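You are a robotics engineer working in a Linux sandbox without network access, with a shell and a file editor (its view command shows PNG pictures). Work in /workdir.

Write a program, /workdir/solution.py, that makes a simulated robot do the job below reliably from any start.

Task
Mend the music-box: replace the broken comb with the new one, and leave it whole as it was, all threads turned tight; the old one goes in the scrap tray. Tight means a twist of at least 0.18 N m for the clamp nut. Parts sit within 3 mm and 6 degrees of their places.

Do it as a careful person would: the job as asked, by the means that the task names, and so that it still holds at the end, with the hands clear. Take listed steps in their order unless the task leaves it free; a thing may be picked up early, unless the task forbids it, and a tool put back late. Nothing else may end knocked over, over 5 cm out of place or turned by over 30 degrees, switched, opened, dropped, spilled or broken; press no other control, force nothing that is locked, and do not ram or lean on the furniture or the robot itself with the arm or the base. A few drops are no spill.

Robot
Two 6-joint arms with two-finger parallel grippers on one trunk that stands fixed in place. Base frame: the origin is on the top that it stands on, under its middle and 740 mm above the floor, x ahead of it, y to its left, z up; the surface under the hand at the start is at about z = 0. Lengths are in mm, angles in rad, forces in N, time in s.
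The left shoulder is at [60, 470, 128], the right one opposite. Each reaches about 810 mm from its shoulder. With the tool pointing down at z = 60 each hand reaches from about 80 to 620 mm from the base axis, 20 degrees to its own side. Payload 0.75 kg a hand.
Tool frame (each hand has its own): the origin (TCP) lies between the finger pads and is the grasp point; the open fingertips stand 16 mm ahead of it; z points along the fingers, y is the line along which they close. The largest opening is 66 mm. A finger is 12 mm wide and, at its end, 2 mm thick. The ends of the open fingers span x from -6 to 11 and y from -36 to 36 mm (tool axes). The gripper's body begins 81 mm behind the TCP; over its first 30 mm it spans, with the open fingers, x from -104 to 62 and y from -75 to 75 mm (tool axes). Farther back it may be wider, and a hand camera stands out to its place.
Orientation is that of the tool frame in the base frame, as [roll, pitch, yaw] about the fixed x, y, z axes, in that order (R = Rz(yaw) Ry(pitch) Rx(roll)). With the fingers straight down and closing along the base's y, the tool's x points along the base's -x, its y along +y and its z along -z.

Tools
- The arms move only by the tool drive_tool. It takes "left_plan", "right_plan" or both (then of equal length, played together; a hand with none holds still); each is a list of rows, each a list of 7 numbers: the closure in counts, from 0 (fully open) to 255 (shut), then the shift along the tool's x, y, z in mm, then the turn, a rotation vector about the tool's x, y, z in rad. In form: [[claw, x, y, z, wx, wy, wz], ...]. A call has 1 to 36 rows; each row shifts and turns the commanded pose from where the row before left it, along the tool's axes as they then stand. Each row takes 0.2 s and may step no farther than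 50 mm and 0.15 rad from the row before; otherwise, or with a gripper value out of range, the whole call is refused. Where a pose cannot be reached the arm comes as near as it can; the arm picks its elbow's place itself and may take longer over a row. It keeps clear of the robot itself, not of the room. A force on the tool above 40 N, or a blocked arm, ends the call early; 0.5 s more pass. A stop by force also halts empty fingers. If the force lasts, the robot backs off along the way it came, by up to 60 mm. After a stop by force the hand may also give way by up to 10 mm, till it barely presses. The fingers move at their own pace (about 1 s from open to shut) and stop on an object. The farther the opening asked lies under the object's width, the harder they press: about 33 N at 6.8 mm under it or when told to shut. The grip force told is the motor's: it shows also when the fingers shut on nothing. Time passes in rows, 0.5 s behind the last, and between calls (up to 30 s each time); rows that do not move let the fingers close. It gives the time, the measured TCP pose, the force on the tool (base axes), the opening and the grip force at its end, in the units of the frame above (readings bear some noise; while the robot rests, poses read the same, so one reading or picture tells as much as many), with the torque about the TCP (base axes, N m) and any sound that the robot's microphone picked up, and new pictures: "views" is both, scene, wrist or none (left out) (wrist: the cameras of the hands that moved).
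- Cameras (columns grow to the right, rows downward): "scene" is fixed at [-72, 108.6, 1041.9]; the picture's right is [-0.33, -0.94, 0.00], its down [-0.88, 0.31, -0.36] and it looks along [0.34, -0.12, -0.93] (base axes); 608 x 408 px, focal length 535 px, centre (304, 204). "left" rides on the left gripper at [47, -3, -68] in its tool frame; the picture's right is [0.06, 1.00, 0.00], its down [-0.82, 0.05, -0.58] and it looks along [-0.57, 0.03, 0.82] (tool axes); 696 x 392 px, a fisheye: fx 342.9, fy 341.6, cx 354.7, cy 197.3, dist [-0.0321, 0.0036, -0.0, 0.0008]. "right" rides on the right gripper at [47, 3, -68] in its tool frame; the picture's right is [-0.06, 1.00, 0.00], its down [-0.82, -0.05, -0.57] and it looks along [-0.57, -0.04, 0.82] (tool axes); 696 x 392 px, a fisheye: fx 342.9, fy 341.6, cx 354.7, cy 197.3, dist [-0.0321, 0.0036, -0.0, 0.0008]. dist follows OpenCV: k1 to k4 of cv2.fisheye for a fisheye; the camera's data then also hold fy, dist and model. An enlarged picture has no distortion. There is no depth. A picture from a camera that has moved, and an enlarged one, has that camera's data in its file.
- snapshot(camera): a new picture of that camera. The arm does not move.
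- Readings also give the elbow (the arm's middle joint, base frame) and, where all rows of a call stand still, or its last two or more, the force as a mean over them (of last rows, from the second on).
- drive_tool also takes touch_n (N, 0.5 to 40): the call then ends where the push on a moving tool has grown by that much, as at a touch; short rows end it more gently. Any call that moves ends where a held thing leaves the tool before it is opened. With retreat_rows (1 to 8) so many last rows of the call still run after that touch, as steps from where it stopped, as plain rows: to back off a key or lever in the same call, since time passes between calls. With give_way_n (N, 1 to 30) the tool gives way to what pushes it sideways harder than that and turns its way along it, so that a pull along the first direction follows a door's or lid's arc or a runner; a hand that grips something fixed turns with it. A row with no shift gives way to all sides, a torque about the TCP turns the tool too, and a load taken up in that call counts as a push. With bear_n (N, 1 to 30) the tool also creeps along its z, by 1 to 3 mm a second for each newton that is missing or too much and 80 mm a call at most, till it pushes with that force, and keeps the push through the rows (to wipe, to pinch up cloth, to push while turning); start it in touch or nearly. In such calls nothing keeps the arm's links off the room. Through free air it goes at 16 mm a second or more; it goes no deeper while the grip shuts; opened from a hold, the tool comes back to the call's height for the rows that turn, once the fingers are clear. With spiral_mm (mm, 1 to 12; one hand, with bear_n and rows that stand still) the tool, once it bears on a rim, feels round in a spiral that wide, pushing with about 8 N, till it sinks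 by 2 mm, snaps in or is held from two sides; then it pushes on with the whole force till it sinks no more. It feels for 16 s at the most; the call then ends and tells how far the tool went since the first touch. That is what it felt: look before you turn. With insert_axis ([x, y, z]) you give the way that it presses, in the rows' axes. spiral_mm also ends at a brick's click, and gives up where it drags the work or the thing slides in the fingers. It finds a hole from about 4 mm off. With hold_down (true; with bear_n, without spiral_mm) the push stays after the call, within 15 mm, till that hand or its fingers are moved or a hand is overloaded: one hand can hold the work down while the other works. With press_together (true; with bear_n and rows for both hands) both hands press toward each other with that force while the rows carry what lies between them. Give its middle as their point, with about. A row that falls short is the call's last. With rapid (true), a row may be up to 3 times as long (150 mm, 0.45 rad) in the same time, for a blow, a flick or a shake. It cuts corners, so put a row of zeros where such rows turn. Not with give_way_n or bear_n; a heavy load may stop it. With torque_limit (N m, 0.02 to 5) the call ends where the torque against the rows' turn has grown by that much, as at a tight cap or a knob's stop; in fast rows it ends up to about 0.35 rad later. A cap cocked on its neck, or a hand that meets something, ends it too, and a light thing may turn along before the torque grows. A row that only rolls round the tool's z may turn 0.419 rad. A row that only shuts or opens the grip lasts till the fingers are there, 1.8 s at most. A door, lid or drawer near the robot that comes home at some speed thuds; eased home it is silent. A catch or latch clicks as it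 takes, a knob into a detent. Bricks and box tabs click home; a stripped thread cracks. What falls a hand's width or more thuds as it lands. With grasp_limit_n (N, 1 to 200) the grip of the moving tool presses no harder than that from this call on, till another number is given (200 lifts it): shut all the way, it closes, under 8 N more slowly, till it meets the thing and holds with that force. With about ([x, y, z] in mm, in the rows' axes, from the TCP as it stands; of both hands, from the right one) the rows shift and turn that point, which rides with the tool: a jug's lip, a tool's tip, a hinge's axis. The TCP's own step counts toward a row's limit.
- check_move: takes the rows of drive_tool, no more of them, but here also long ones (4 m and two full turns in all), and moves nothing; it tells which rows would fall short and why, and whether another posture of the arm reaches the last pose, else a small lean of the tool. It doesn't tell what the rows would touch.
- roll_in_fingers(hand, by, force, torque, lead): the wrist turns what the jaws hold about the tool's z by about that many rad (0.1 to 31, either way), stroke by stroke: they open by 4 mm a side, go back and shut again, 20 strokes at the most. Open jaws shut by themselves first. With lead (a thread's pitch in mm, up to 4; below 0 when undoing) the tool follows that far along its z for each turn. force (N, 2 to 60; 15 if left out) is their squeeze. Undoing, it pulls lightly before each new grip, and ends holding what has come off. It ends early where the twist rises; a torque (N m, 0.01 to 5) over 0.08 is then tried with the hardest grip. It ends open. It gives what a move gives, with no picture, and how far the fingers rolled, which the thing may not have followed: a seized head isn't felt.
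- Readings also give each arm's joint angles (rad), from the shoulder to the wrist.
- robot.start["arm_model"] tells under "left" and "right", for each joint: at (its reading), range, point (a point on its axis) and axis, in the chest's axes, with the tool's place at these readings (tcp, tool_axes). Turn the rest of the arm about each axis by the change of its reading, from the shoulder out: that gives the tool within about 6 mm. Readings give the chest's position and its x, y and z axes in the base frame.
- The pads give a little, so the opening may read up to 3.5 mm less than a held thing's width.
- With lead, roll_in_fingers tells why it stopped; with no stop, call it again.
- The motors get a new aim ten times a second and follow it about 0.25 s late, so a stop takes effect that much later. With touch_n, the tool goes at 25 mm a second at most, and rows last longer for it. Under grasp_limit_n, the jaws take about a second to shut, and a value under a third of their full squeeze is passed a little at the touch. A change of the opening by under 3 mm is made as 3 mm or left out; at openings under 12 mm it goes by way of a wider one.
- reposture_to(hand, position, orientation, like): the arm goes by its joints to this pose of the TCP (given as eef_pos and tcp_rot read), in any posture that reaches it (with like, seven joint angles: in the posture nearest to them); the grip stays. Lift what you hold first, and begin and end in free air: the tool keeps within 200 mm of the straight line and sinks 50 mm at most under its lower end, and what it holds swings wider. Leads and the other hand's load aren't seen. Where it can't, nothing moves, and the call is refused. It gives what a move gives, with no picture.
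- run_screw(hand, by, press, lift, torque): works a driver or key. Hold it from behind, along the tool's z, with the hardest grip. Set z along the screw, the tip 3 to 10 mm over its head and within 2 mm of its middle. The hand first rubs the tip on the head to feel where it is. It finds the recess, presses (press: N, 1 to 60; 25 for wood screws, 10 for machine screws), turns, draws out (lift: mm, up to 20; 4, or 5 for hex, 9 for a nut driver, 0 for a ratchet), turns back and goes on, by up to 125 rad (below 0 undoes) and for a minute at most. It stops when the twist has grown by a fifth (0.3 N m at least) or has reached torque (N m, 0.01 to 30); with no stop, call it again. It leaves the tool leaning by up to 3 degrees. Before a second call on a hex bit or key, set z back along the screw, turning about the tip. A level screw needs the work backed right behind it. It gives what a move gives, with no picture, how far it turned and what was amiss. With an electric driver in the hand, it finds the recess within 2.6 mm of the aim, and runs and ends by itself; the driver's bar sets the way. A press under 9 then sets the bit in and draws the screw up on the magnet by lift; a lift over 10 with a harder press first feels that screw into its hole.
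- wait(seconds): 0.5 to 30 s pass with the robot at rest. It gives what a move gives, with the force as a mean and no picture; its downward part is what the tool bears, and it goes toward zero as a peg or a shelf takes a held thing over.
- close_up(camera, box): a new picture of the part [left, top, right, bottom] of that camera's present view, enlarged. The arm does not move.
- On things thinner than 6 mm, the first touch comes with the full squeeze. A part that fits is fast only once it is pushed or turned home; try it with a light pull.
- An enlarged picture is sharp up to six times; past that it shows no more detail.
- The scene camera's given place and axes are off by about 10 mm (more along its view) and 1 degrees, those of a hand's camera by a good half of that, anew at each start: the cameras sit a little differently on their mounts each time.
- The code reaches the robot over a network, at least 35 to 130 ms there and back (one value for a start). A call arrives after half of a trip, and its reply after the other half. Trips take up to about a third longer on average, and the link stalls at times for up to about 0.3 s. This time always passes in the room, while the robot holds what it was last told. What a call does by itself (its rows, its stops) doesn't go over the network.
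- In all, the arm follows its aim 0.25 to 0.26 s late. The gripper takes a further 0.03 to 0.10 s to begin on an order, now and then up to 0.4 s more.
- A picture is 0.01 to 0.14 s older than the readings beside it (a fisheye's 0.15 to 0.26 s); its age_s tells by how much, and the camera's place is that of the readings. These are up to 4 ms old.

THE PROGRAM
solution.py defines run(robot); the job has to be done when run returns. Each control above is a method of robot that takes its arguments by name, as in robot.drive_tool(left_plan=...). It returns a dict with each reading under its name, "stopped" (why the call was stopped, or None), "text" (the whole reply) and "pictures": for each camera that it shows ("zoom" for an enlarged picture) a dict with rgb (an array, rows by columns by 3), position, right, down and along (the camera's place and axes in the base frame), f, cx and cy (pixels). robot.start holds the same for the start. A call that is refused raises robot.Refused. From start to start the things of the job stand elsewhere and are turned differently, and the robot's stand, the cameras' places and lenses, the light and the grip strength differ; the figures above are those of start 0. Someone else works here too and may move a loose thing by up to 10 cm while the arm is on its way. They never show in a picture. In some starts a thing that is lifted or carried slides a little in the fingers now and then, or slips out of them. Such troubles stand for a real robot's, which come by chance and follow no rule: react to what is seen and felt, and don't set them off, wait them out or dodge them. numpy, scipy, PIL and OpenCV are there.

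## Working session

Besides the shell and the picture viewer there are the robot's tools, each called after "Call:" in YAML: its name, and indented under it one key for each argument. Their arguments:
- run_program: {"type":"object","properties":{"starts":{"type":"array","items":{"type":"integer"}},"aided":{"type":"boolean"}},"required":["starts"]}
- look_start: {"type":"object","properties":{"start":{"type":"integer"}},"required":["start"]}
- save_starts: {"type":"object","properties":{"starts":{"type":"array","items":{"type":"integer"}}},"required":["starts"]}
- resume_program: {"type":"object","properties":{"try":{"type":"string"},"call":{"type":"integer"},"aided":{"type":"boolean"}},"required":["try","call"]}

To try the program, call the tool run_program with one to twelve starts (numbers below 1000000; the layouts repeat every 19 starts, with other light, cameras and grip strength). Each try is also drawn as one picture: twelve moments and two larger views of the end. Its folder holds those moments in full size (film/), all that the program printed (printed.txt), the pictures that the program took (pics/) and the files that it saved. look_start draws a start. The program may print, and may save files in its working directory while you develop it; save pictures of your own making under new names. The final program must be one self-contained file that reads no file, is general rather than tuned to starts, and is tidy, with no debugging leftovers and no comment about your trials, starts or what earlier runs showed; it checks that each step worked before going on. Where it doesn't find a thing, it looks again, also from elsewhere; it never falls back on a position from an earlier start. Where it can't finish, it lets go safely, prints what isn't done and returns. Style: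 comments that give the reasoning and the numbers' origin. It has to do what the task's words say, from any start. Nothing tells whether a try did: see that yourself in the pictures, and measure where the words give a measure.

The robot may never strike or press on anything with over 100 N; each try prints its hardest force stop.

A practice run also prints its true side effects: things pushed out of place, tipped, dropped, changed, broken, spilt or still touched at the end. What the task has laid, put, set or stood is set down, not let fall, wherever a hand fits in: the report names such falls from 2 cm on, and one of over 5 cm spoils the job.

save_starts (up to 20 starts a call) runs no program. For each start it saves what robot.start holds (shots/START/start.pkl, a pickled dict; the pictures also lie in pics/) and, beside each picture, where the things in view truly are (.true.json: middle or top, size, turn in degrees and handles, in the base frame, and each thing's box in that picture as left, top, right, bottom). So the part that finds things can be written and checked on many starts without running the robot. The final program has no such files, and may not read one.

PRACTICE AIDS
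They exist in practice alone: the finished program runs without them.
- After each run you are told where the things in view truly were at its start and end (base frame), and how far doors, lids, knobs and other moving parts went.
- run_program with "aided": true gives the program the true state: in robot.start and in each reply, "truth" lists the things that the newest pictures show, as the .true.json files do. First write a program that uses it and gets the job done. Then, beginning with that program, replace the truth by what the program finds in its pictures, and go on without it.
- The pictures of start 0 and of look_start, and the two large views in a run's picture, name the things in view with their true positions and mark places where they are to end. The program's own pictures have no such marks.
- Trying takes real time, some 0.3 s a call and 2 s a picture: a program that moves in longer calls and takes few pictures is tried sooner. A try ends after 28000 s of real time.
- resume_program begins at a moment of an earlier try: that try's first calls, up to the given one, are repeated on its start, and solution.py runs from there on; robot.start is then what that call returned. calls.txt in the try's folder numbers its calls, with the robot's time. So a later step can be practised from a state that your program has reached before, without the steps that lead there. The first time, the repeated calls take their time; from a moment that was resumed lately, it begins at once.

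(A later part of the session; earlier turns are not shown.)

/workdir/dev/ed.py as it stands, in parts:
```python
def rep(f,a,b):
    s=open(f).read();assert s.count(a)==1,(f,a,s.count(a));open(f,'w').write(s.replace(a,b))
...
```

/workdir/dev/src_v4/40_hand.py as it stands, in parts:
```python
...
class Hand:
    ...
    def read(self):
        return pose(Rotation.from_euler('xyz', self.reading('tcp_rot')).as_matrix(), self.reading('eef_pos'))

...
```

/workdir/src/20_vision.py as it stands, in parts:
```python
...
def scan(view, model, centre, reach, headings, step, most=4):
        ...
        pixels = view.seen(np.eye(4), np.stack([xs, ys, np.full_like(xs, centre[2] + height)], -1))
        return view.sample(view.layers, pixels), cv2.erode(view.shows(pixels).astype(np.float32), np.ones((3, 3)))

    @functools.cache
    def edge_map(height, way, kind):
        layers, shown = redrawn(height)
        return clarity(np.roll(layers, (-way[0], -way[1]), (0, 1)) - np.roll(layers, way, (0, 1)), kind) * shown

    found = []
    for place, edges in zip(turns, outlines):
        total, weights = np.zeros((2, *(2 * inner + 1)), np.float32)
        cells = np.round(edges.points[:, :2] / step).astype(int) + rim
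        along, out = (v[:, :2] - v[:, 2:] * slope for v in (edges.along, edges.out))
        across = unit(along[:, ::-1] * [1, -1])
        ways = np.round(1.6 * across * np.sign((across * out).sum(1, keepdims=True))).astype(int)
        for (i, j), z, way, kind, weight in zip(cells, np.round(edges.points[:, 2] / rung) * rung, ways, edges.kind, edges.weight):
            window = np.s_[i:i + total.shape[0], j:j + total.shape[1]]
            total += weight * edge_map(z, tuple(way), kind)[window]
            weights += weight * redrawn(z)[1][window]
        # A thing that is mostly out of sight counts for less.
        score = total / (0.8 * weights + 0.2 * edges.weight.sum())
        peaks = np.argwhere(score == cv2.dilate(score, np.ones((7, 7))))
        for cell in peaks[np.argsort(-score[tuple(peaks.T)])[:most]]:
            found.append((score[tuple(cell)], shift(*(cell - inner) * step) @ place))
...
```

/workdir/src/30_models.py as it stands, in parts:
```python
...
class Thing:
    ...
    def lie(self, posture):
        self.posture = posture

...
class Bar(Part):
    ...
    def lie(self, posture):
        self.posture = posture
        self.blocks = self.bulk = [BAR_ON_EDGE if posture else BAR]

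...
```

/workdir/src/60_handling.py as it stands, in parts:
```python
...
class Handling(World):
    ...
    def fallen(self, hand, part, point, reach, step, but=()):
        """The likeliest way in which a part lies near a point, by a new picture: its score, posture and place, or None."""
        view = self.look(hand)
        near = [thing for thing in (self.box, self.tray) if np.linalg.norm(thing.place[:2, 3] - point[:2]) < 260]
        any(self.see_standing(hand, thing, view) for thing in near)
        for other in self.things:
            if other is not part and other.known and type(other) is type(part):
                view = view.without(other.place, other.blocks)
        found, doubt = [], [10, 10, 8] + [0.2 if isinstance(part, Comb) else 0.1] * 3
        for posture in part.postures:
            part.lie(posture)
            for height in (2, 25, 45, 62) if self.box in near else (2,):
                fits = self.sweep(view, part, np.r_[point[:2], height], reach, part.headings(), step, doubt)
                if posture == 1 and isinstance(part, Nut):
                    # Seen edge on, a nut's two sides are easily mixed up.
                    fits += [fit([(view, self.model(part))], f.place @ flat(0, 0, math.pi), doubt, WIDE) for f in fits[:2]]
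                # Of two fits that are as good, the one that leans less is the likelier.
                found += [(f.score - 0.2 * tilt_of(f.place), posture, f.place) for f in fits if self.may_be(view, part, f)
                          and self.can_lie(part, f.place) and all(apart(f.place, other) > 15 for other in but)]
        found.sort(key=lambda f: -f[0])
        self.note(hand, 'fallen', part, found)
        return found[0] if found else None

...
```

```bash
cd /workdir && sed -n 250,500p src/60_handling.py
```

```text
                     lambda off: np.abs(off / [1.5, 1.0, 4, 0.02, 0.02, askew]).max())
        if isinstance(part, Comb):
            self.nestle(hand, part, grip)
            return
        for gain in (1.0, 0.6):
            high = (hand.tool - part.tool_at(grip))[2, 3]
            if high > 1.2 and hand.nudge(z=-gain * high, step=3, touch_n=10.0):
                hand.nudge(z=2)
                break
        for _ in range(2 * (isinstance(part, Nut) and not part.posture and not part.on_studs)):
            # The pads end 3 mm behind the TCP. A nut that is held near there tips in them, and then misses its thread.
            if not -1.8 < (inverse(part.tool_at(grip)) @ hand.tool)[0, 3] < 0.9:
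                hand.creep(part.tool_at(grip) @ shift(-0.3), 0.7, step=2)
        self.note(hand, 'down', part, as_twist(inverse(part.tool_at(grip)) @ hand.tool))

    def nestle(self, hand, comb, grip):
        """Slides a finger's flank up to the teeth's plate.

        The tips stay off the table: touching, they would jam. Coming in too high, the flank would ride up on the plate.
        """
        stopped = hand.creep(comb.place @ grip @ shift(5, 0, -1.5), step=3)
        for attempt in range(8):
            if stopped:
                raise Trouble(f'the fingers have met something beside the {comb.name}')
            if not self.see(hand, comb):
                raise Trouble(f'the {comb.name} does not show between the fingers')
            off = as_twist(inverse(comb.place @ grip) @ hand.tool)
            self.note(hand, 'nestle', comb, off)
            if attempt and off[0] < 0.7 and abs(off[1]) < 2.2 and (-1.3 if off[0] > -0.4 else -0.7) < off[2] < 1.1 or attempt == 7:
                return
            # Small corrections would overshoot, if the joints were led through the whole of their drag.
            stopped = hand.creep(comb.place @ grip @ shift(-0.5 if off[0] < 0 else -1.2, off[1] / 2, 0.2), 0.7 if attempt else 1.0, step=2)

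    def shut_on(self, hand, part, grip):
        """Grips a part, and measures how it sits in the fingers."""
        hand.open_to(0)
        gap = hand.gap
        # On a comb's ledge the jaws read within 0.7 mm, unless a finger has jammed.
        if abs(gap - part.width) > (0.85 if isinstance(part, Comb) else 2.5):
            self.let_go(hand, part)
            part.lost_by = None if part.on_studs else hand
            raise Trouble(f'the jaws shut to {gap:.1f} mm on the {part.name}')
        # A part that is pushed against the studs would jam on them.
        hand.relax()
        part.give(hand)
        if isinstance(part, Nut):
            # The jaws centre a nut and square it up.
            part.local = shift(z=part.local[2, 3] - inverse(grip)[2, 3]) @ inverse(grip)
        part.as_gripped = part.local
        self.look(hand)

    def take(self, hand, part, grip):
        """Picks a part up, clear of what is round it. A comb that hangs badly is put back while it is still low."""
        part.failed.append((hand, grip))
        self.reach_for(hand, part, grip)
        holder, place, on_studs = part.holder, part.place, part.on_studs
        self.shut_on(hand, part, grip)
        # Wrenched round by over 1.3 degrees, a comb binds on the studs. That is hard to see, so a third try goes ahead anyway.
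        if isinstance(part, Comb) and on_studs and len(part.failed) < 3 and abs(turn_vector(part.local @ grip)[2]) > 0.023:
            part.give(holder, inverse(holder.place) @ place)
            self.let_go(hand, part)
            raise Trouble(f'the {part.name} is not square in the fingers')
        self.lift(hand, 12)
        self.look(hand)
        # A comb that is well pinched hangs within a degree or two.
        if isinstance(part, Comb) and np.abs(turn_vector(part.local @ grip)[1:]).max() > 0.05:
            self.set_down(hand, place, holder)
            part.lost_by = hand if tilt_of(place) > 0.07 else None
            raise Trouble(f'the {part.name} does not hang well in the fingers')
        # Its far end may droop or hang on a stud, so each stage is measured.
        for _ in range(5):
            points = apply(part.place, underside(part, 5))
            wanted = 12 + (self.floor_under(points, part, 10) - points[:, 2]).max()
            if wanted < 4:
                break
            self.lift(hand, min(wanted, 26))
            self.look(hand)
        part.failed.clear()

    def lift(self, hand, height):
        hand.creep(shift(z=height) @ hand.tool, step=2.5)
        self.check_hold(hand)

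    def let_go(self, hand, part):
        """Opens the jaws and takes them up and away."""
        hand.open_to(part.width + 12)
        hand.creep(hand.tool @ shift(3 if isinstance(part, Comb) else 0, 0, -6), step=3)
        hand.nudge(z=26, step=9)

    def foot(self, hand):
        """The height of the load's underside where the fingers hold it."""
        part = self.load(hand)
        return apply(part.place, apply(inverse(part.local), [0, 0, TIP]) * [1, 1, 0])[2]

    def lower(self, hand, height, highest):
        """Goes down till the load's foot is at that height, or meets something.

        The joints' friction can pass for a touch. So one that comes above the highest likely height has to come thrice.
        """
        early = 0
        for _ in range(5):
            way = self.foot(hand) - height
            if way < 0.6:
                break
            # 6 N lie just over what the joints' friction adds to the reading during a steady descent.
            stopped = hand.nudge(z=-way, step=1.0, touch_n=6.0)
            self.check_hold(hand)
            early += bool(stopped)
            if stopped and (self.foot(hand) < highest or early == 3):
                break

    def set_down(self, hand, place, holder=None):
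        """Lowers the load from just above onto its place, and lets go."""
        part = self.load(hand)
        self.lower(hand, place[2, 3] - 15, place[2, 3] + 5)
        self.note(hand, 'set down', part, np.array([self.foot(hand) - place[2, 3]]))
        lies = laid_flat(part.place, place[2, 3])
        part.give(holder)
        part.place, part.seen_by = lies, hand
        self.let_go(hand, part)

    def ways(self, part, places):
        """The hands and grips that serve a part at all these places, easiest first."""
        options = [(max(hand.strain(place @ grip) for place in places), hand, grip) for hand in self.hands for grip in part.grips]
        return [(hand, grip) for strain, hand, grip in sorted(options, key=lambda option: option[0]) if strain < 1]

    def ways_out(self, part):
        """The hands and grips that can take a part from where it lies. Room for the fingers counts more than ease,
        and one that has failed thrice makes way for the others."""
        options = [(hand.strain(part.tool_at(grip)), self.room(part, grip), hand, grip)
                   for hand in self.hands for grip in part.holds() if hand.strain(part.tool_at(grip), 0) < 1]
        options.sort(key=lambda o: o[0] + (o[0] > 1) - o[1] / 5 + 1.5 * (part.misses(*o[2:]) // 3))
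        return [(hand, grip) for _, room, hand, grip in options if room > options[0][1] - 2]

    def is_bare(self, points, but, margin):
        """Whether a hand can work low over these points. The trunk, the arms' feet and the leaflet stand round the table."""
        return (np.hypot(*points[:, :2].T).min() > 110 and points[:, 0].max() < 420 and np.abs(points[:, 1]).max() < 540
                and min(hand.distance(point) for hand in self.hands for point in points) > 130
                and np.all(self.floor_under(points, but, margin) <= np.maximum(points[:, 2] - 15, 0)))

    def free_spot(self, part, ways, suits=None):
        """The nearest place on the bare table that suits and to which one of these hands and grips can take a part, with that way."""
        now = part.place
        spots = [flat(x, y, heading_of(now) + turned) for x in range(10, 331, 20) for y in range(-440, 441, 20)
                 for turned in np.radians(range(-180, 180, 20))]
        spots.sort(key=lambda spot: apart(spot, now) + 60 * abs(wrap(heading_of(spot) - heading_of(now))))
        outline = np.concatenate([underside(part), *(apply(grip, TIP_SPOTS) for grip in part.grips)])
        for margin, ease, ahead in ((40, 0.92, 315), (25, 0.97, 315), (10, 1.02, 340)):
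            for spot in spots:
                points, tcps = apply(spot, outline), apply(spot, [grip[:3, 3] for grip in part.grips])
                # The gripper reaches 105 mm from the TCP, and must keep off the trunk, the arms' feet and the leaflet.
                if np.hypot(*tcps[:, :2].T).min() < 175 or tcps[:, 0].max() > ahead or points[:, 0].max() > ahead + 35:
                    continue
                if min(hand.distance(tcp) for hand in self.hands for tcp in tcps) < 200 or self.floor_under(points, part, margin).any():
                    continue
                able = next(((hand, grip) for hand, grip in ways if hand.strain(spot @ grip) < ease), None)
                if able and (suits is None or suits(spot, ease)):
                    return spot, *able
        raise Trouble(f'there is no room to put the {part.name} down')

    def put_at(self, hand, spot):
        part = self.load(hand)
        self.travel(hand, shift(z=22) @ spot @ inverse(part.local))
        self.set_down(hand, spot)
        if isinstance(part, Nut):
            # It may have toppled.
            part.lost_by = hand
            self.retrieve(part)
        else:
            self.find(hand, part)

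    def shift_to(self, part, suits):
        spot, hand, grip = self.free_spot(part, self.ways_out(part), suits)
        self.take(hand, part, grip)
        self.put_at(hand, spot)

    def lay_aside(self, part, onward):
        """Puts a part on the table, at a spot from which it can be taken to one of the onward places."""
        self.shift_to(part, lambda spot, ease: any(
            hand.strain(spot @ grip) < ease for place in onward for hand, grip in self.ways(part, [spot, place])))

    def turner(self, nut, spot, ease=1.0):
        """The hand that has reach and room to give a nut at this spot a quarter turn, or None.

        The hand slants across its arm. Slanting along it, the wrist would straighten and flip over.
        """
        first = spot @ nut.turning_grip()
        tools = [first, first @ twist([0, 0, 0, 0, -math.pi / 2, 0])]
        if self.is_bare(np.concatenate([apply(tool, BODY_SPOTS) for tool in tools]), nut, 15):
            for hand in self.hands:
                if 0.9 < abs(hand.roll_for(first)) < 2.0 and max(map(hand.strain, tools)) < ease:
                    return hand
        return None

    def stand_up(self, nut):
        """Turns a fallen nut upright on the table, a quarter turn at a time."""
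        for _ in range(6):
            if not nut.posture:
                return
            if nut.posture == 2 and nut.holder is None:
                # On its face it can be taken from any side.
                nut.local = max((nut.local @ flat(0, 0, turned) for turned in np.radians(range(0, 360, 20))),
                                key=lambda spot: self.turner(nut, spot) is not None)
            hand = nut.holder is None and self.turner(nut, nut.place)
            if not hand:
                self.shift_to(nut, lambda spot, ease: self.turner(nut, spot, ease - 0.05))
                continue
            spot, shape = nut.place, nut.shape
            self.take(hand, nut, nut.turning_grip())
            nut.lie(nut.posture - 1)
            nut.local = nut.as_gripped = nut.local @ shape @ inverse(nut.shape)
            self.put_at(hand, spot)
        raise Trouble(f'the {nut.name} does not stand upright')

    def bring(self, part, places):
        """Takes a part in a hand and grip that serve for one of these places; if none does, by way of the table."""
        def options():
            if not part.swing:
                part.local = part.local @ flat(0, 0, heading_of(places[0]) - heading_of(part.place))
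            least = min(-1, max(self.room(part, grip) for grip in part.holds()) - 1)
            return [(hand, grip, place) for place in places for hand, grip in self.ways(part, [part.place, place])
                    if self.room(part, grip) > least and part.misses(hand, grip) < 3]
        if not options() or isinstance(part, Nut) and tilt_of(part.local) > 0.1:
            self.lay_aside(part, places)
        if not options() or part.posture:
            raise Trouble(f'the {part.name} cannot be taken as it lies')
        hand, grip, place = min(options(), key=lambda o: max(o[0].strain(o[2] @ o[1]), o[0].strain(part.place @ o[1])))
        self.take(hand, part, grip)
        return hand, grip, place

    def free_hands(self):
        """Sets down what a hand still holds, and gets empty fingers clear of what they were at."""
        for hand in self.hands:
            part = self.load(hand)
            if part:
                grip = inverse(part.local)
                self.put_at(hand, self.free_spot(part, [(hand, grip)])[0])
            elif hand.tool[2, 3] < 120:
                hand.open_to(36)
                hand.nudge(z=30, step=6)

    def recover(self):
        self.free_hands()
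        for thing in self.things:
            if thing.lost_by:
                (self.retrieve if isinstance(thing, Part) else self.locate)(thing)
```

```bash
cd /workdir && cat src/70_job.py; cat dev/cb.py; cat dev/x23.py dev/x24.py; cat dev/build.sh
```

```text
# ---------------------------------------------------------------- the job

# The thread's pitch, and how far a nut travels on it.
PITCH, THREAD = 1.0, 6.0
# A stroke of the wrist runs from this roll to its opposite.
STROKE = 2.3
# The 0.18 N m asked for and a little more. The stop leaves out the wrist's friction and comes late, which adds 0.1 N m.
# The pads slip at 0.3 to 0.4 N m, and they then walk off the nut, so they must not be asked for more.
TIGHT = 0.21
ATTEMPTS = 12


class Job(Handling):

    def get_ready(self):
        """Finds everything before anything is taken apart."""
        for hand in self.hands:
            self.rest(hand)
        for hand in self.hands:
            if not hand.calibrated:
                hand.calibrate()
        for thing in (self.box, self.tray, self.new):
            if not thing.known:
                self.locate(thing)

    def way_to_nut(self, nut):
        ways = self.ways(nut, [nut.place, self.box.place @ nut.rest])
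        if not ways:
            raise Trouble(f"the {nut.name} is out of the hands' reach")
        return ways[0]

    def regrip(self, hand, nut, roll):
        """Takes a new grip on a nut at that roll of the wrist."""
        hand.open_to(nut.width + 12)
        hand.roll(roll - hand.roll_for(hand.read))
        off = (nut.place @ nut.grips[0] - hand.tool)[:3, 3]
        self.note(hand, 'regrip', nut, off)
        # Each stroke centres the hand on the nut, so only a drift in height has to be made up.
        if abs(off[2]) > 2:
            hand.nudge(z=math.copysign(1.2, off[2]))
        hand.open_to(0)
        if abs(hand.gap - nut.width) > 2.5:
            raise Trouble(f'the jaws shut to {hand.gap:.1f} mm on the {nut.name}')

    def stroke(self, hand, nut, roll, **options):
        """Turns a nut till the wrist is at that roll. Tells how far it went and whether the torque stopped it."""
        start = hand.roll_for(hand.read)
        stopped = hand.roll(roll - start, rise=PITCH * (roll - start) / math.tau, **options)
        turned = hand.roll_for(hand.read) - start
        nut.local = shift(z=PITCH * turned / math.tau) @ nut.local
        self.note(hand, 'stroke', nut, np.r_[turned, nut.raised, hand.gap])
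        if hand.gap < nut.width - 4 or stopped and 'torque' not in stopped:
            raise Trouble(f'the fingers have come off the {nut.name}')
        return abs(turned), bool(stopped)

    def comes_off(self, hand):
        """Pulls at a nut, with too little force to move the box. Friction alone reads as up to 9 N while the arm rises."""
        start, told = hand.read[2, 3], hand.aim[2, 3]
        while hand.reading('force')[2] > -13 and hand.aim[2, 3] - told < 22:
            hand.nudge(z=2.5, step=1.25)
            self.note(hand, 'pull', self.box, np.r_[hand.read[2, 3] - start])
            if hand.read[2, 3] - start > 3.5:
                return True
        hand.nudge(z=hand.read[2, 3] - hand.aim[2, 3], step=3)
        return False

    def unscrew(self, hand, nut):
        """Turns a nut off its stud, and ends holding it."""
        hand.relax()
        for _ in range(15):
            self.regrip(hand, nut, -STROKE)
            if nut.raised < THREAD - 1:
                self.stroke(hand, nut, STROKE)
                continue
            # A nut that is pressed down sticks at the end of its thread.
            hand.nudge(z=3)
            self.stroke(hand, nut, STROKE, torque_limit=TIGHT)
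            if nut.raised < THREAD + 0.3:
                hand.nudge(z=-3)
            elif self.comes_off(hand):
                nut.give(hand, inverse(nut.grips[0]))
                nut.as_gripped = nut.local
                self.lift(hand, 10)
                return
        raise Trouble(f'the {nut.name} does not come off')

    def take_off(self, nut):
        if not nut.on_studs:
            # One that has fallen on the box or into the tray must not stay in the way.
            if nut.holder and np.linalg.norm((nut.place - self.box.place @ nut.rest)[:3, 3]) > 15:
                self.lay_aside(nut, [self.box.place @ nut.seat])
            return
        hand, grip = self.way_to_nut(nut)
        self.reach_for(hand, nut, grip)
        self.unscrew(hand, nut)

        def over_rest(height):
            return shift(z=height) @ self.box.place @ nut.rest @ inverse(nut.local)
        self.travel(hand, over_rest(50))
        self.line_up(hand, self.box, lambda: over_rest(12), lambda off: np.abs(off / [3, 3, 5, 0.03, 0.03, 0.3]).max())
        self.set_down(hand, self.box.place @ nut.rest, self.box)
        self.find(hand, nut)

    def take_off_bar(self):
        if self.bar.holder is self.box:
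            self.lay_aside(self.bar, [self.box.place @ BAR_SEAT])

    def scrap(self):
        comb = self.old
        if comb.holder is not self.tray or tilt_of(comb.local) > 0.1:
            spots = [flat(0, 0, turned, TRAY_FLOOR) @ shift(0, 5) for turned in (0, math.pi)]
            hand, grip, place = self.bring(comb, [self.tray.place @ spot for spot in spots])
            # The fingers need room at the end where they hold it.
            spot = inverse(self.tray.place) @ place @ shift(-7 * np.sign(grip[0, 3]))

            def over_tray(height):
                return shift(z=height) @ self.tray.place @ spot @ inverse(comb.local)
            self.travel(hand, over_tray(95) @ shift(45))
            self.line_up(hand, self.tray, lambda: over_tray(35), lambda off: np.abs(off / [4, 4, 8, 0.04, 0.04, 0.05]).max())
            self.set_down(hand, self.tray.place @ spot, self.tray)
            self.find(hand, comb)

    def hole_miss(self, part, seat):
        """How far the worse of a held part's holes is from where it would be on that seat."""
        holes = apply(inverse(part.seat), [[end * STUD_X, STUD_Y, part.seat[2, 3]] for end in (-1, 1)])
        if isinstance(part, Nut):
            holes = np.zeros((1, 3))
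        miss = apply(inverse(self.box.place) @ part.place, holes) - apply(seat, holes)
        self.note(part.holder, 'holes', part, miss.ravel())
        return np.linalg.norm(miss[:, :2], axis=1).max()

    def hold_over_studs(self, hand, part, seat):
        def hover():
            return self.box.place @ shift(z=STUD_TOP + 4 - seat[2, 3]) @ seat @ inverse(part.local)
        self.line_up(hand, self.box, hover, lambda off: max(self.hole_miss(part, seat) / 0.7, abs(off[2]) / 2.5))

    def thread_on(self, hand, part):
        """Lowers the held comb or bar over the studs onto its seat.

        The holes leave half a millimetre, and the pictures can be off by one more. What sight leaves over is found by feel.
        """
        height = part.seat[2, 3]

        def is_down():
            # To be this low beside the studs, it would have to be 14 mm off.
            self.see(hand, self.box)
            return self.hole_miss(part, part.seat) < 7 and part.place[2, 3] < height + 3.5

        for _ in range(3):
            self.hold_over_studs(hand, part, part.seat)
            self.lower(hand, height - 4, STUD_TOP + 1.5)
            if height + 3.5 < self.foot(hand) < STUD_TOP - 4:
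                self.lower(hand, height - 4, STUD_TOP)
            if is_down():
                return
            hand.feel_down()
            if is_down():
                return
            self.lift(hand, STUD_TOP + 8 - self.foot(hand))
        raise Trouble(f'the {part.name} does not go onto the studs')

    def mount(self, part):
        if not part.seated:
            hand, grip, seat = self.bring(part, [self.box.place @ part.seat])
            self.travel(hand, shift(z=96 - seat[2, 3]) @ seat @ inverse(part.local) @ shift(120 - abs(grip[0, 3])))
            self.thread_on(hand, part)
            part.give(self.box, part.seat)
            self.let_go(hand, part)
            self.find(hand, part)
        if not part.seated:
            raise Trouble(f'the {part.name} is not right down on its seat')

    def start_thread(self, hand, nut):
        """Sets the held nut on its stud and gives it a first turn. The jaws stay shut till a pull shows that it has caught.

        The stud's tip finds the hole from 2 mm off. A miss is most likely along the camera's view, the box's y.
        """
        for aside in ((0, 0), (0, 1.2), (0, -1.2), (0, 0), (1.2, 0), (-1.2, 0)):
            self.hold_over_studs(hand, nut, shift(*aside) @ nut.seat)
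            self.lower(hand, nut.seat[2, 3] + THREAD - 4, STUD_TOP + 1.5)
            # A nut that stands on the stud's tip is 2 mm higher than one that has gone on. Pressing would cock it.
            self.see(hand, self.box)
            self.note(hand, 'touch', nut, (inverse(self.box.place @ nut.seat) @ nut.place)[:3, 3])
            if nut.place[2, 3] > nut.seat[2, 3] + THREAD + 1.7:
                hand.nudge(z=8)
                continue
            hand.nudge(z=-2)
            angle = max(-1.5, 0.1 - ROLL_LIMIT - hand.roll_for(hand.read))
            hand.roll(angle, step=0.2, torque_limit=TIGHT)
            self.check_hold(hand)
            if not self.comes_off(hand):
                nut.give(self.box, shift(z=THREAD + PITCH * angle / math.tau) @ nut.seat)
                return
            hand.nudge(z=6)
            hand.roll(-angle)
        raise Trouble(f'the {nut.name} does not catch on its thread')

    def screw_down(self, hand, nut):
        """Turns a nut in till the torque stops the hand."""
        for _ in range(12):
            self.regrip(hand, nut, STROKE)
            # A stop comes a quarter of a second late, so the last turn is made slowly.
            if self.stroke(hand, nut, -STROKE, step=0.15 if nut.raised < 1.6 else 0.35, torque_limit=TIGHT)[1]:
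                return
        raise Trouble(f'the {nut.name} does not get tight')

    def screw_on(self, nut):
        if nut.on_studs:
            hand, grip = self.way_to_nut(nut)
        else:
            self.stand_up(nut)
            hand, grip, seat = self.bring(nut, [self.box.place @ nut.seat])
            self.travel(hand, shift(z=28) @ seat @ inverse(nut.local))
            self.start_thread(hand, nut)
            self.screw_down(hand, nut)
            self.let_go(hand, nut)
        # It is tight if it is seen on its seat, and a new, well centred grip meets the torque at once.
        for _ in range(4):
            self.travel(hand, shift(z=25) @ nut.place @ grip)
            self.reach_for(hand, nut, grip)
            seated = nut.seated
            hand.open_to(0)
            turned, stopped = self.stroke(hand, nut, hand.roll_for(hand.read) - 0.7, step=0.06, torque_limit=TIGHT)
            if not stopped:
                self.screw_down(hand, nut)
            self.let_go(hand, nut)
            if stopped and seated:
                return
        raise Trouble(f'the {nut.name} does not go down to the bar')

    def steps(self):
        return [('find the box, the tray and the new comb', self.get_ready),
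                *[(f'take off the {nut.name}', functools.partial(self.take_off, nut)) for nut in self.nuts],
                ('take off the clamp bar', self.take_off_bar),
                ('put the broken comb in the scrap tray', self.scrap),
                ('fit the new comb', functools.partial(self.mount, self.new)),
                ('put back the clamp bar', functools.partial(self.mount, self.bar)),
                *[(f'tighten the {nut.name}', functools.partial(self.screw_on, nut)) for nut in self.nuts[::-1]]]

    def persist(self, step, recover):
        """Each step starts from what is known of the things, so after a mishap it can be tried anew. Tells whether it got done."""
        for attempt in range(ATTEMPTS):
            try:
                if attempt:
                    recover()
                step()
                return True
            except Exception as trouble:
                # A refused call, or sums that fail on an odd picture, are mishaps like any other.
                print(f'Trouble: {trouble}.')
        return False

    def withdraw(self):
        """Leaves the hands empty and clear of the work."""
        self.free_hands()
        for hand in self.hands:
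            self.rest(hand)


def run(robot):
    job = Job(robot)
    to_do = job.steps()
    while to_do and job.persist(to_do[0][1], job.recover):
        to_do.pop(0)
    job.persist(job.withdraw, job.free_hands)
    print('Not done: ' + '; '.join(name for name, _ in to_do) + '.' if to_do else 'The music-box is mended.')
exec(open('dev/dv.py').read())
import time
from multiprocessing import Pool
cv2.setNumThreads(1)
D=pickle.load(open('dev/cb.pkl','rb'))
def prep(key):
    x=D[key];w=world(x);part=w.things[x['k']];v=View(x['pic'],x['camera']);v.clear=np.unpackbits(x['clear'])[:v.clear.size].reshape(v.clear.shape)
    part.give(None);part.lost_by=w.left;part.seen_by=None
    return x,w,part,v
def one(key):
    x,w,part,v=prep(key);tool=x['tool'];t=x['true']
    seen=v.shows(v.seen(flat(*t[0][:2],t[2],t[0][2]),np.array([[a,b,0.] for a in(-50,0,50) for b in((-5,0,5) if part is w.bar else (-20,0,20))]))).mean()
    close=tool[2,3]<175
    point=(tool@shift(-25))[:3,3]
    if seen>.5 and (close or np.linalg.norm(point[:2]-t[0][:2])>110): point=t[0]+[6,-5,0]
    R=[];w.look=lambda h:v;w.see_standing=lambda *a:True;w.note=lambda h,tag,p,f:R.extend(f)
    w.fallen(None,part,point,*((20,1.) if close else (120,2.)))
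    def right(f):
        c=apply(f[2],[0,0,11 if f[1] else 5]);d=c-t[0];s=unit(t[0]-v.camera[:3,3]);far=min(np.linalg.norm(t[0][:2]-b.place[:2,3]) for b in(w.box,w.tray))>200
        return np.linalg.norm(d-s*(d@s))<(25 if far else 9) and abs(wrap((heading_of(f[2])-t[2])*(2 if part is w.bar else 1)))<.25 and (f[1]==1 if t[1]==90 else f[1]==0 and abs(tilt_of(f[2])*57.3-t[1]%180)<(12 if part is w.bar else 8))
    ok=[f for f in R if right(f)];bad=[f for f in R if not right(f)]
    F=lambda f:f"{f[0]:.2f} p{f[1]} t{tilt_of(f[2])*57:2.0f} dz{apply(f[2],[0,0,11 if f[1] else 5])[2]-t[0][2]:+.0f}"
    return key,seen,close,ok[:1],bad[:1],f"{key[0][:3]}/{key[0][9:]} {key[1]:3} {part.name[:3]} {'C' if close else 'O'} {seen:.1f} t{t[1]} | {F(ok[0]) if ok else '     --    '} | {F(bad[0])+' '+str((bad[0][2][:3,3]-t[0]).round()) if bad else ''}"
if __name__=='__main__':
    keys=[k for k in D if len(sys.argv)<2 or any(k[0].startswith(a) for a in sys.argv[1:])]
    t0=time.time();res=Pool(2).map(one,keys);pickle.dump(res,open('/tmp/cb_res.pkl','wb'))
    for key,seen,close,ok,bad,s in res:
        if seen>.5 and (not ok or ok[0][1] or bad and bad[0][0]>ok[0][0]-.05 or ok[0][0]<.6) or seen<=.5 and bad and bad[0][0]>.5: print(s)
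    for c in (0,1):
        S_=[r for r in res if r[1]>.5 and r[2]==c]
        print('close' if c else 'over',len(S_),'best right',sum(bool(r[3]) and (not r[4] or r[3][0][0]>r[4][0][0]) for r in S_),'right',np.percentile([r[3][0][0] for r in S_ if r[3]],[0,25,50]),'wrong',np.percentile([r[4][0][0] for r in res if r[4] and r[2]==c],[50,75,100]))
    print(round(time.time()-t0),'s')
import traceback,builtins
def run(robot):
    w,X=begin(robot,Job);steps=w.steps()
    def p(*a):
        builtins.print(f'[{k}@{w.left.robot.n}]',*a);log('!!!!',*a)
        if sys.exc_info()[0] not in(None,Trouble): log(traceback.format_exc());builtins.print('   ^^^ BUG')
    globals()['print']=p
    try:
        k=X.get('k',0)
        if 'MUTATE' in globals(): MUTATE(w)
        for k,(name,step) in enumerate(steps):
            if k<X.get('k',0): continue
            if k>globals().get('LAST',9): break
            if any(t.lost_by for t in w.things): w.persist(w.recover,lambda:None)
            checkpoint(str(k),w,k=k);log('=====',k,name)
            if not w.persist(step,w.recover): print('GAVE UP');break
            tr(w.left,'comb','bar','nut','box')
        else: print('DONE')
        w.persist(w.withdraw,w.free_hands)
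    except Exception as e:
        print('CRASH',repr(e));log(traceback.format_exc())
    finally: dump()

def MUTATE(w):
    """forced drops, one in each of steps 3..6, at a random share of the first loaded way"""
    rng=np.random.default_rng(int(abs(w.left.read[0,3]*1000+w.right.read[1,3]*77))+globals().get('SEED',0))
    glide=Hand.glide;done=set()
    def g(h,poses,*steps):
        part=w.load(h)
        if part and not isinstance(part,Nut):
            key=(part.name,w.new.seated)
            if key not in done and steps:
                done.add(key);k=max(1,int(rng.uniform(0.15,1.05)*len(poses)))
                glide(h,poses[:k],*steps)
                if k>=len(poses): h.nudge(*(rng.normal(0,4,2)),-10)
                a=(inverse(w.box.place)@part.place)
                print('FORCED DROP',part.name,k,len(poses),'box frame',a[:3,3].round(),round(heading_of(a)*57.3))
                h.open_to(h.gap+7);h.open_to(0)
                return None
        return glide(h,poses,*steps)
    Hand.glide=g
LAST=6
#!/bin/sh
# build.sh            -> real program;  build.sh dev/xN.py -> library + experiment
cd /workdir
if [ -z "$1" ]; then cat src/*.py | grep -v '^ *self\.note(' > solution.py; else cat src/*.py dev/xlib.py "$@" > solution.py; fi
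python -m py_compile solution.py
```

```bash
cd /workdir && cat dev/ed.py && python - <<'E'
exec(open('dev/ed.py').read())
rep(A,"""        found, doubt = [], [10, 10, 8] + [0.2 if isinstance(part, Comb) else 0.1] * 3
        for posture in part.postures:
            part.lie(posture)
            for height in (2, 25, 45, 62) if self.box in near else (2,):
""","""        found = []
        for posture in part.postures:
            part.lie(posture)
            # The bar stays on its edge only on the table, and plumb.
            plumb = posture and isinstance(part, Bar)
            doubt = [10, 10, 2, 0.01, 0.01, 0.1] if plumb else [10, 10, 8] + [0.2 if isinstance(part, Comb) else 0.1] * 3
            for height in (2, 25, 45, 62) if self.box in near and not plumb else (2,):
""")
E
sh dev/build.sh dev/x9.py; timeout 550 python dev/cb.py 048 045 | tail -60
```

```text
def rep(f,a,b):
    s=open(f).read();assert s.count(a)==1,(f,a,s.count(a));open(f,'w').write(s.replace(a,b))
def cut(f,a,b,new):
    s=open(f).read();assert s.count(a)==1,(f,a,s.count(a));i=s.index(a);j=s.index(b,i) if b else len(s);open(f,'w').write(s[:i]+new+s[j:])
G,V,M,H,S,A,J=('/workdir/src/'+n+'.py' for n in('10_geometry','20_vision','30_models','40_hand','50_sight','60_handling','70_job'))
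045/11 120 new O 1.0 t19 |      --     | 0.84 p0 t16 dz+9 [ 12. -17.   4.]
045/11 121 new C 1.0 t19 | 0.37 p0 t22 dz-24 | 0.81 p0 t17 dz+8 [  9. -12.   3.]
045/11 133 new O 1.0 t19 |      --     | 0.84 p0 t16 dz+11 [ 15. -27.   7.]
045/11 134 new C 1.0 t19 |      --     | 0.82 p0 t16 dz+11 [ 15. -22.   6.]
045/15 425 cla C 1.0 t180 | 0.55 p0 t12 dz+10 | 0.57 p0 t13 dz+9 [ 4. -6.  4.]
045/15 426 cla O 0.3 t180 | 0.49 p0 t 5 dz+9 | 0.59 p0 t 3 dz+62 [211. -79.  57.]
045/15 427 cla C 0.7 t180 |      --     | 0.67 p1 t 0 dz+10 [  5. -11.  -1.]
045/15 428 cla O 0.7 t180 | 0.63 p0 t11 dz+21 | 0.66 p0 t14 dz+12 [ 3. -9.  7.]
045/2  44 bro O 1.0 t12 | 0.60 p0 t 9 dz+2 | 0.48 p0 t12 dz+3 [ 1. -7. -2.]
045/8  39 cla O 1.0 t0 | 0.89 p0 t 3 dz-3 | 0.85 p0 t12 dz+6 [1. 1. 1.]
045/8  57 bro O 1.0 t23 |      --     | 0.52 p0 t 3 dz+35 [ 2. 15. 30.]
045/8  58 bro C 1.0 t23 |      --     | 0.54 p0 t13 dz+10 [0. 2. 5.]
045/8  59 bro O 1.0 t23 | 0.52 p0 t18 dz+21 | 0.45 p0 t24 dz+7 [-41.  -6.   2.]
045/8  60 bro O 0.7 t23 | 0.57 p0 t20 dz+13 | 0.40 p0 t 6 dz-5 [ -1.  -4. -10.]
045/8  61 bro O 0.4 t23 | 0.63 p0 t16 dz+10 | 0.59 p0 t12 dz+4 [ 1.  0. -1.]
048/2 141 cla O 1.0 t90 | 0.66 p1 t 0 dz-7 | 0.53 p0 t 2 dz+56 [ 130. -120.   51.]
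048/2 143 cla O 0.7 t90 | 0.86 p1 t 0 dz+2 | 0.72 p1 t 0 dz+2 [ -3. -13.  -9.]
048/2 144 cla C 0.7 t90 | 0.75 p1 t 0 dz+1 | 0.61 p0 t 3 dz-5 [ -2.   1. -10.]
048/2 145 cla O 1.0 t90 | 0.89 p1 t 1 dz-3 | 0.55 p0 t 6 dz+24 [  36. -142.   19.]
048/2 146 cla C 1.0 t90 | 0.88 p1 t 0 dz+0 | 0.44 p0 t33 dz-19 [  1.  16. -23.]
048/8  40 cla O 1.0 t90 | 0.58 p1 t 0 dz-1 | 0.73 p1 t 0 dz+1 [ -0.  26. -10.]
048/8  41 cla C 0.0 t90 |      --     | 0.57 p0 t 3 dz+45 [  44. -124.   40.]
048/8  42 cla O 1.0 t90 | 0.71 p1 t 0 dz+0 | 0.53 p0 t18 dz+11 [ 42. -69.   6.]
048/8  43 cla C 0.7 t90 | 0.42 p1 t 0 dz+1 | 0.51 p0 t13 dz-18 [ 12. -15. -23.]
048/8  44 cla O 0.3 t90 | 0.83 p1 t 0 dz+1 | 0.58 p1 t 0 dz+1 [  0.  14. -10.]
048/8  45 cla O 0.7 t90 |      --     | 0.61 p0 t 7 dz+12 [18.  5.  7.]
048/8 297 cla O 0.7 t90 | 0.62 p1 t 0 dz+1 | 0.60 p1 t 0 dz+1 [ -1.  42. -10.]
048/8 298 cla C 0.0 t90 |      --     | 0.56 p0 t 0 dz+39 [  30. -124.   34.]
048/8 299 cla O 1.0 t90 | 0.65 p1 t 1 dz+0 | 0.54 p0 t 4 dz+35 [ 28. -67.  30.]
048/8 301 cla O 0.3 t90 | 0.79 p1 t 0 dz+2 | 0.57 p0 t 4 dz+11 [  34. -177.    6.]
048/8 302 cla C 0.3 t90 |      --     | 0.58 p0 t 1 dz+52 [  28. -102.   47.]
048/11  31 cla O 1.0 t1 |      --     | 0.87 p0 t 5 dz-79 [-65. -68. -84.]
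048/11  32 cla C 0.3 t1 |      --     | 0.89 p0 t 0 dz-77 [-63. -71. -82.]
048/11  45 bro O 1.0 t0 |      --     | 
048/11  46 bro C 0.9 t0 |      --     | 
048/11  71 new O 0.2 t0 |      --     | 0.80 p0 t27 dz+50 [106. 258.  46.]
048/11  72 new C 0.1 t0 |      --     | 0.76 p0 t27 dz+50 [102. 259.  45.]
048/11 101 cla O 1.0 t90 | 0.80 p1 t 2 dz+5 | 0.41 p0 t22 dz+22 [-56.  99.  18.]
048/11 102 cla O 0.9 t90 |      --     | 0.50 p0 t 8 dz+85 [ 62. 119.  80.]
048/11 103 cla O 0.7 t90 |      --     | 0.43 p0 t 9 dz+51 [ 59. 103.  46.]
048/11 104 cla O 0.7 t90 |      --     | 0.54 p0 t11 dz+87 [ 59. 119.  82.]
048/11 105 cla O 1.0 t90 | 0.75 p1 t 1 dz-7 | 0.56 p0 t 2 dz+38 [-18.  56.  33.]
048/11 106 cla C 0.7 t90 | 0.85 p1 t 2 dz+5 | 0.55 p1 t 1 dz+4 [ 22. -20.  -7.]
048/15  56 bro C 1.0 t0 | 0.50 p0 t 2 dz+3 | 
048/15  65 new O 1.0 t0 |      --     | 0.91 p0 t 1 dz-1 [-35.   5.  -6.]
048/15  66 new C 1.0 t0 |      --     | 
048/15  90 cla O 1.0 t180 |      --     | 0.83 p0 t 2 dz-8 [  1. -34. -13.]
048/15  91 cla C 1.0 t180 |      --     | 0.51 p0 t 2 dz-9 [  7. -21. -14.]
over 82 best right 69 right [0.52 0.72 0.83] wrong [0.56 0.62 0.91]
close 61 best right 52 right [0.37 0.8  0.84] wrong [0.57 0.61 0.89]
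118 s
```

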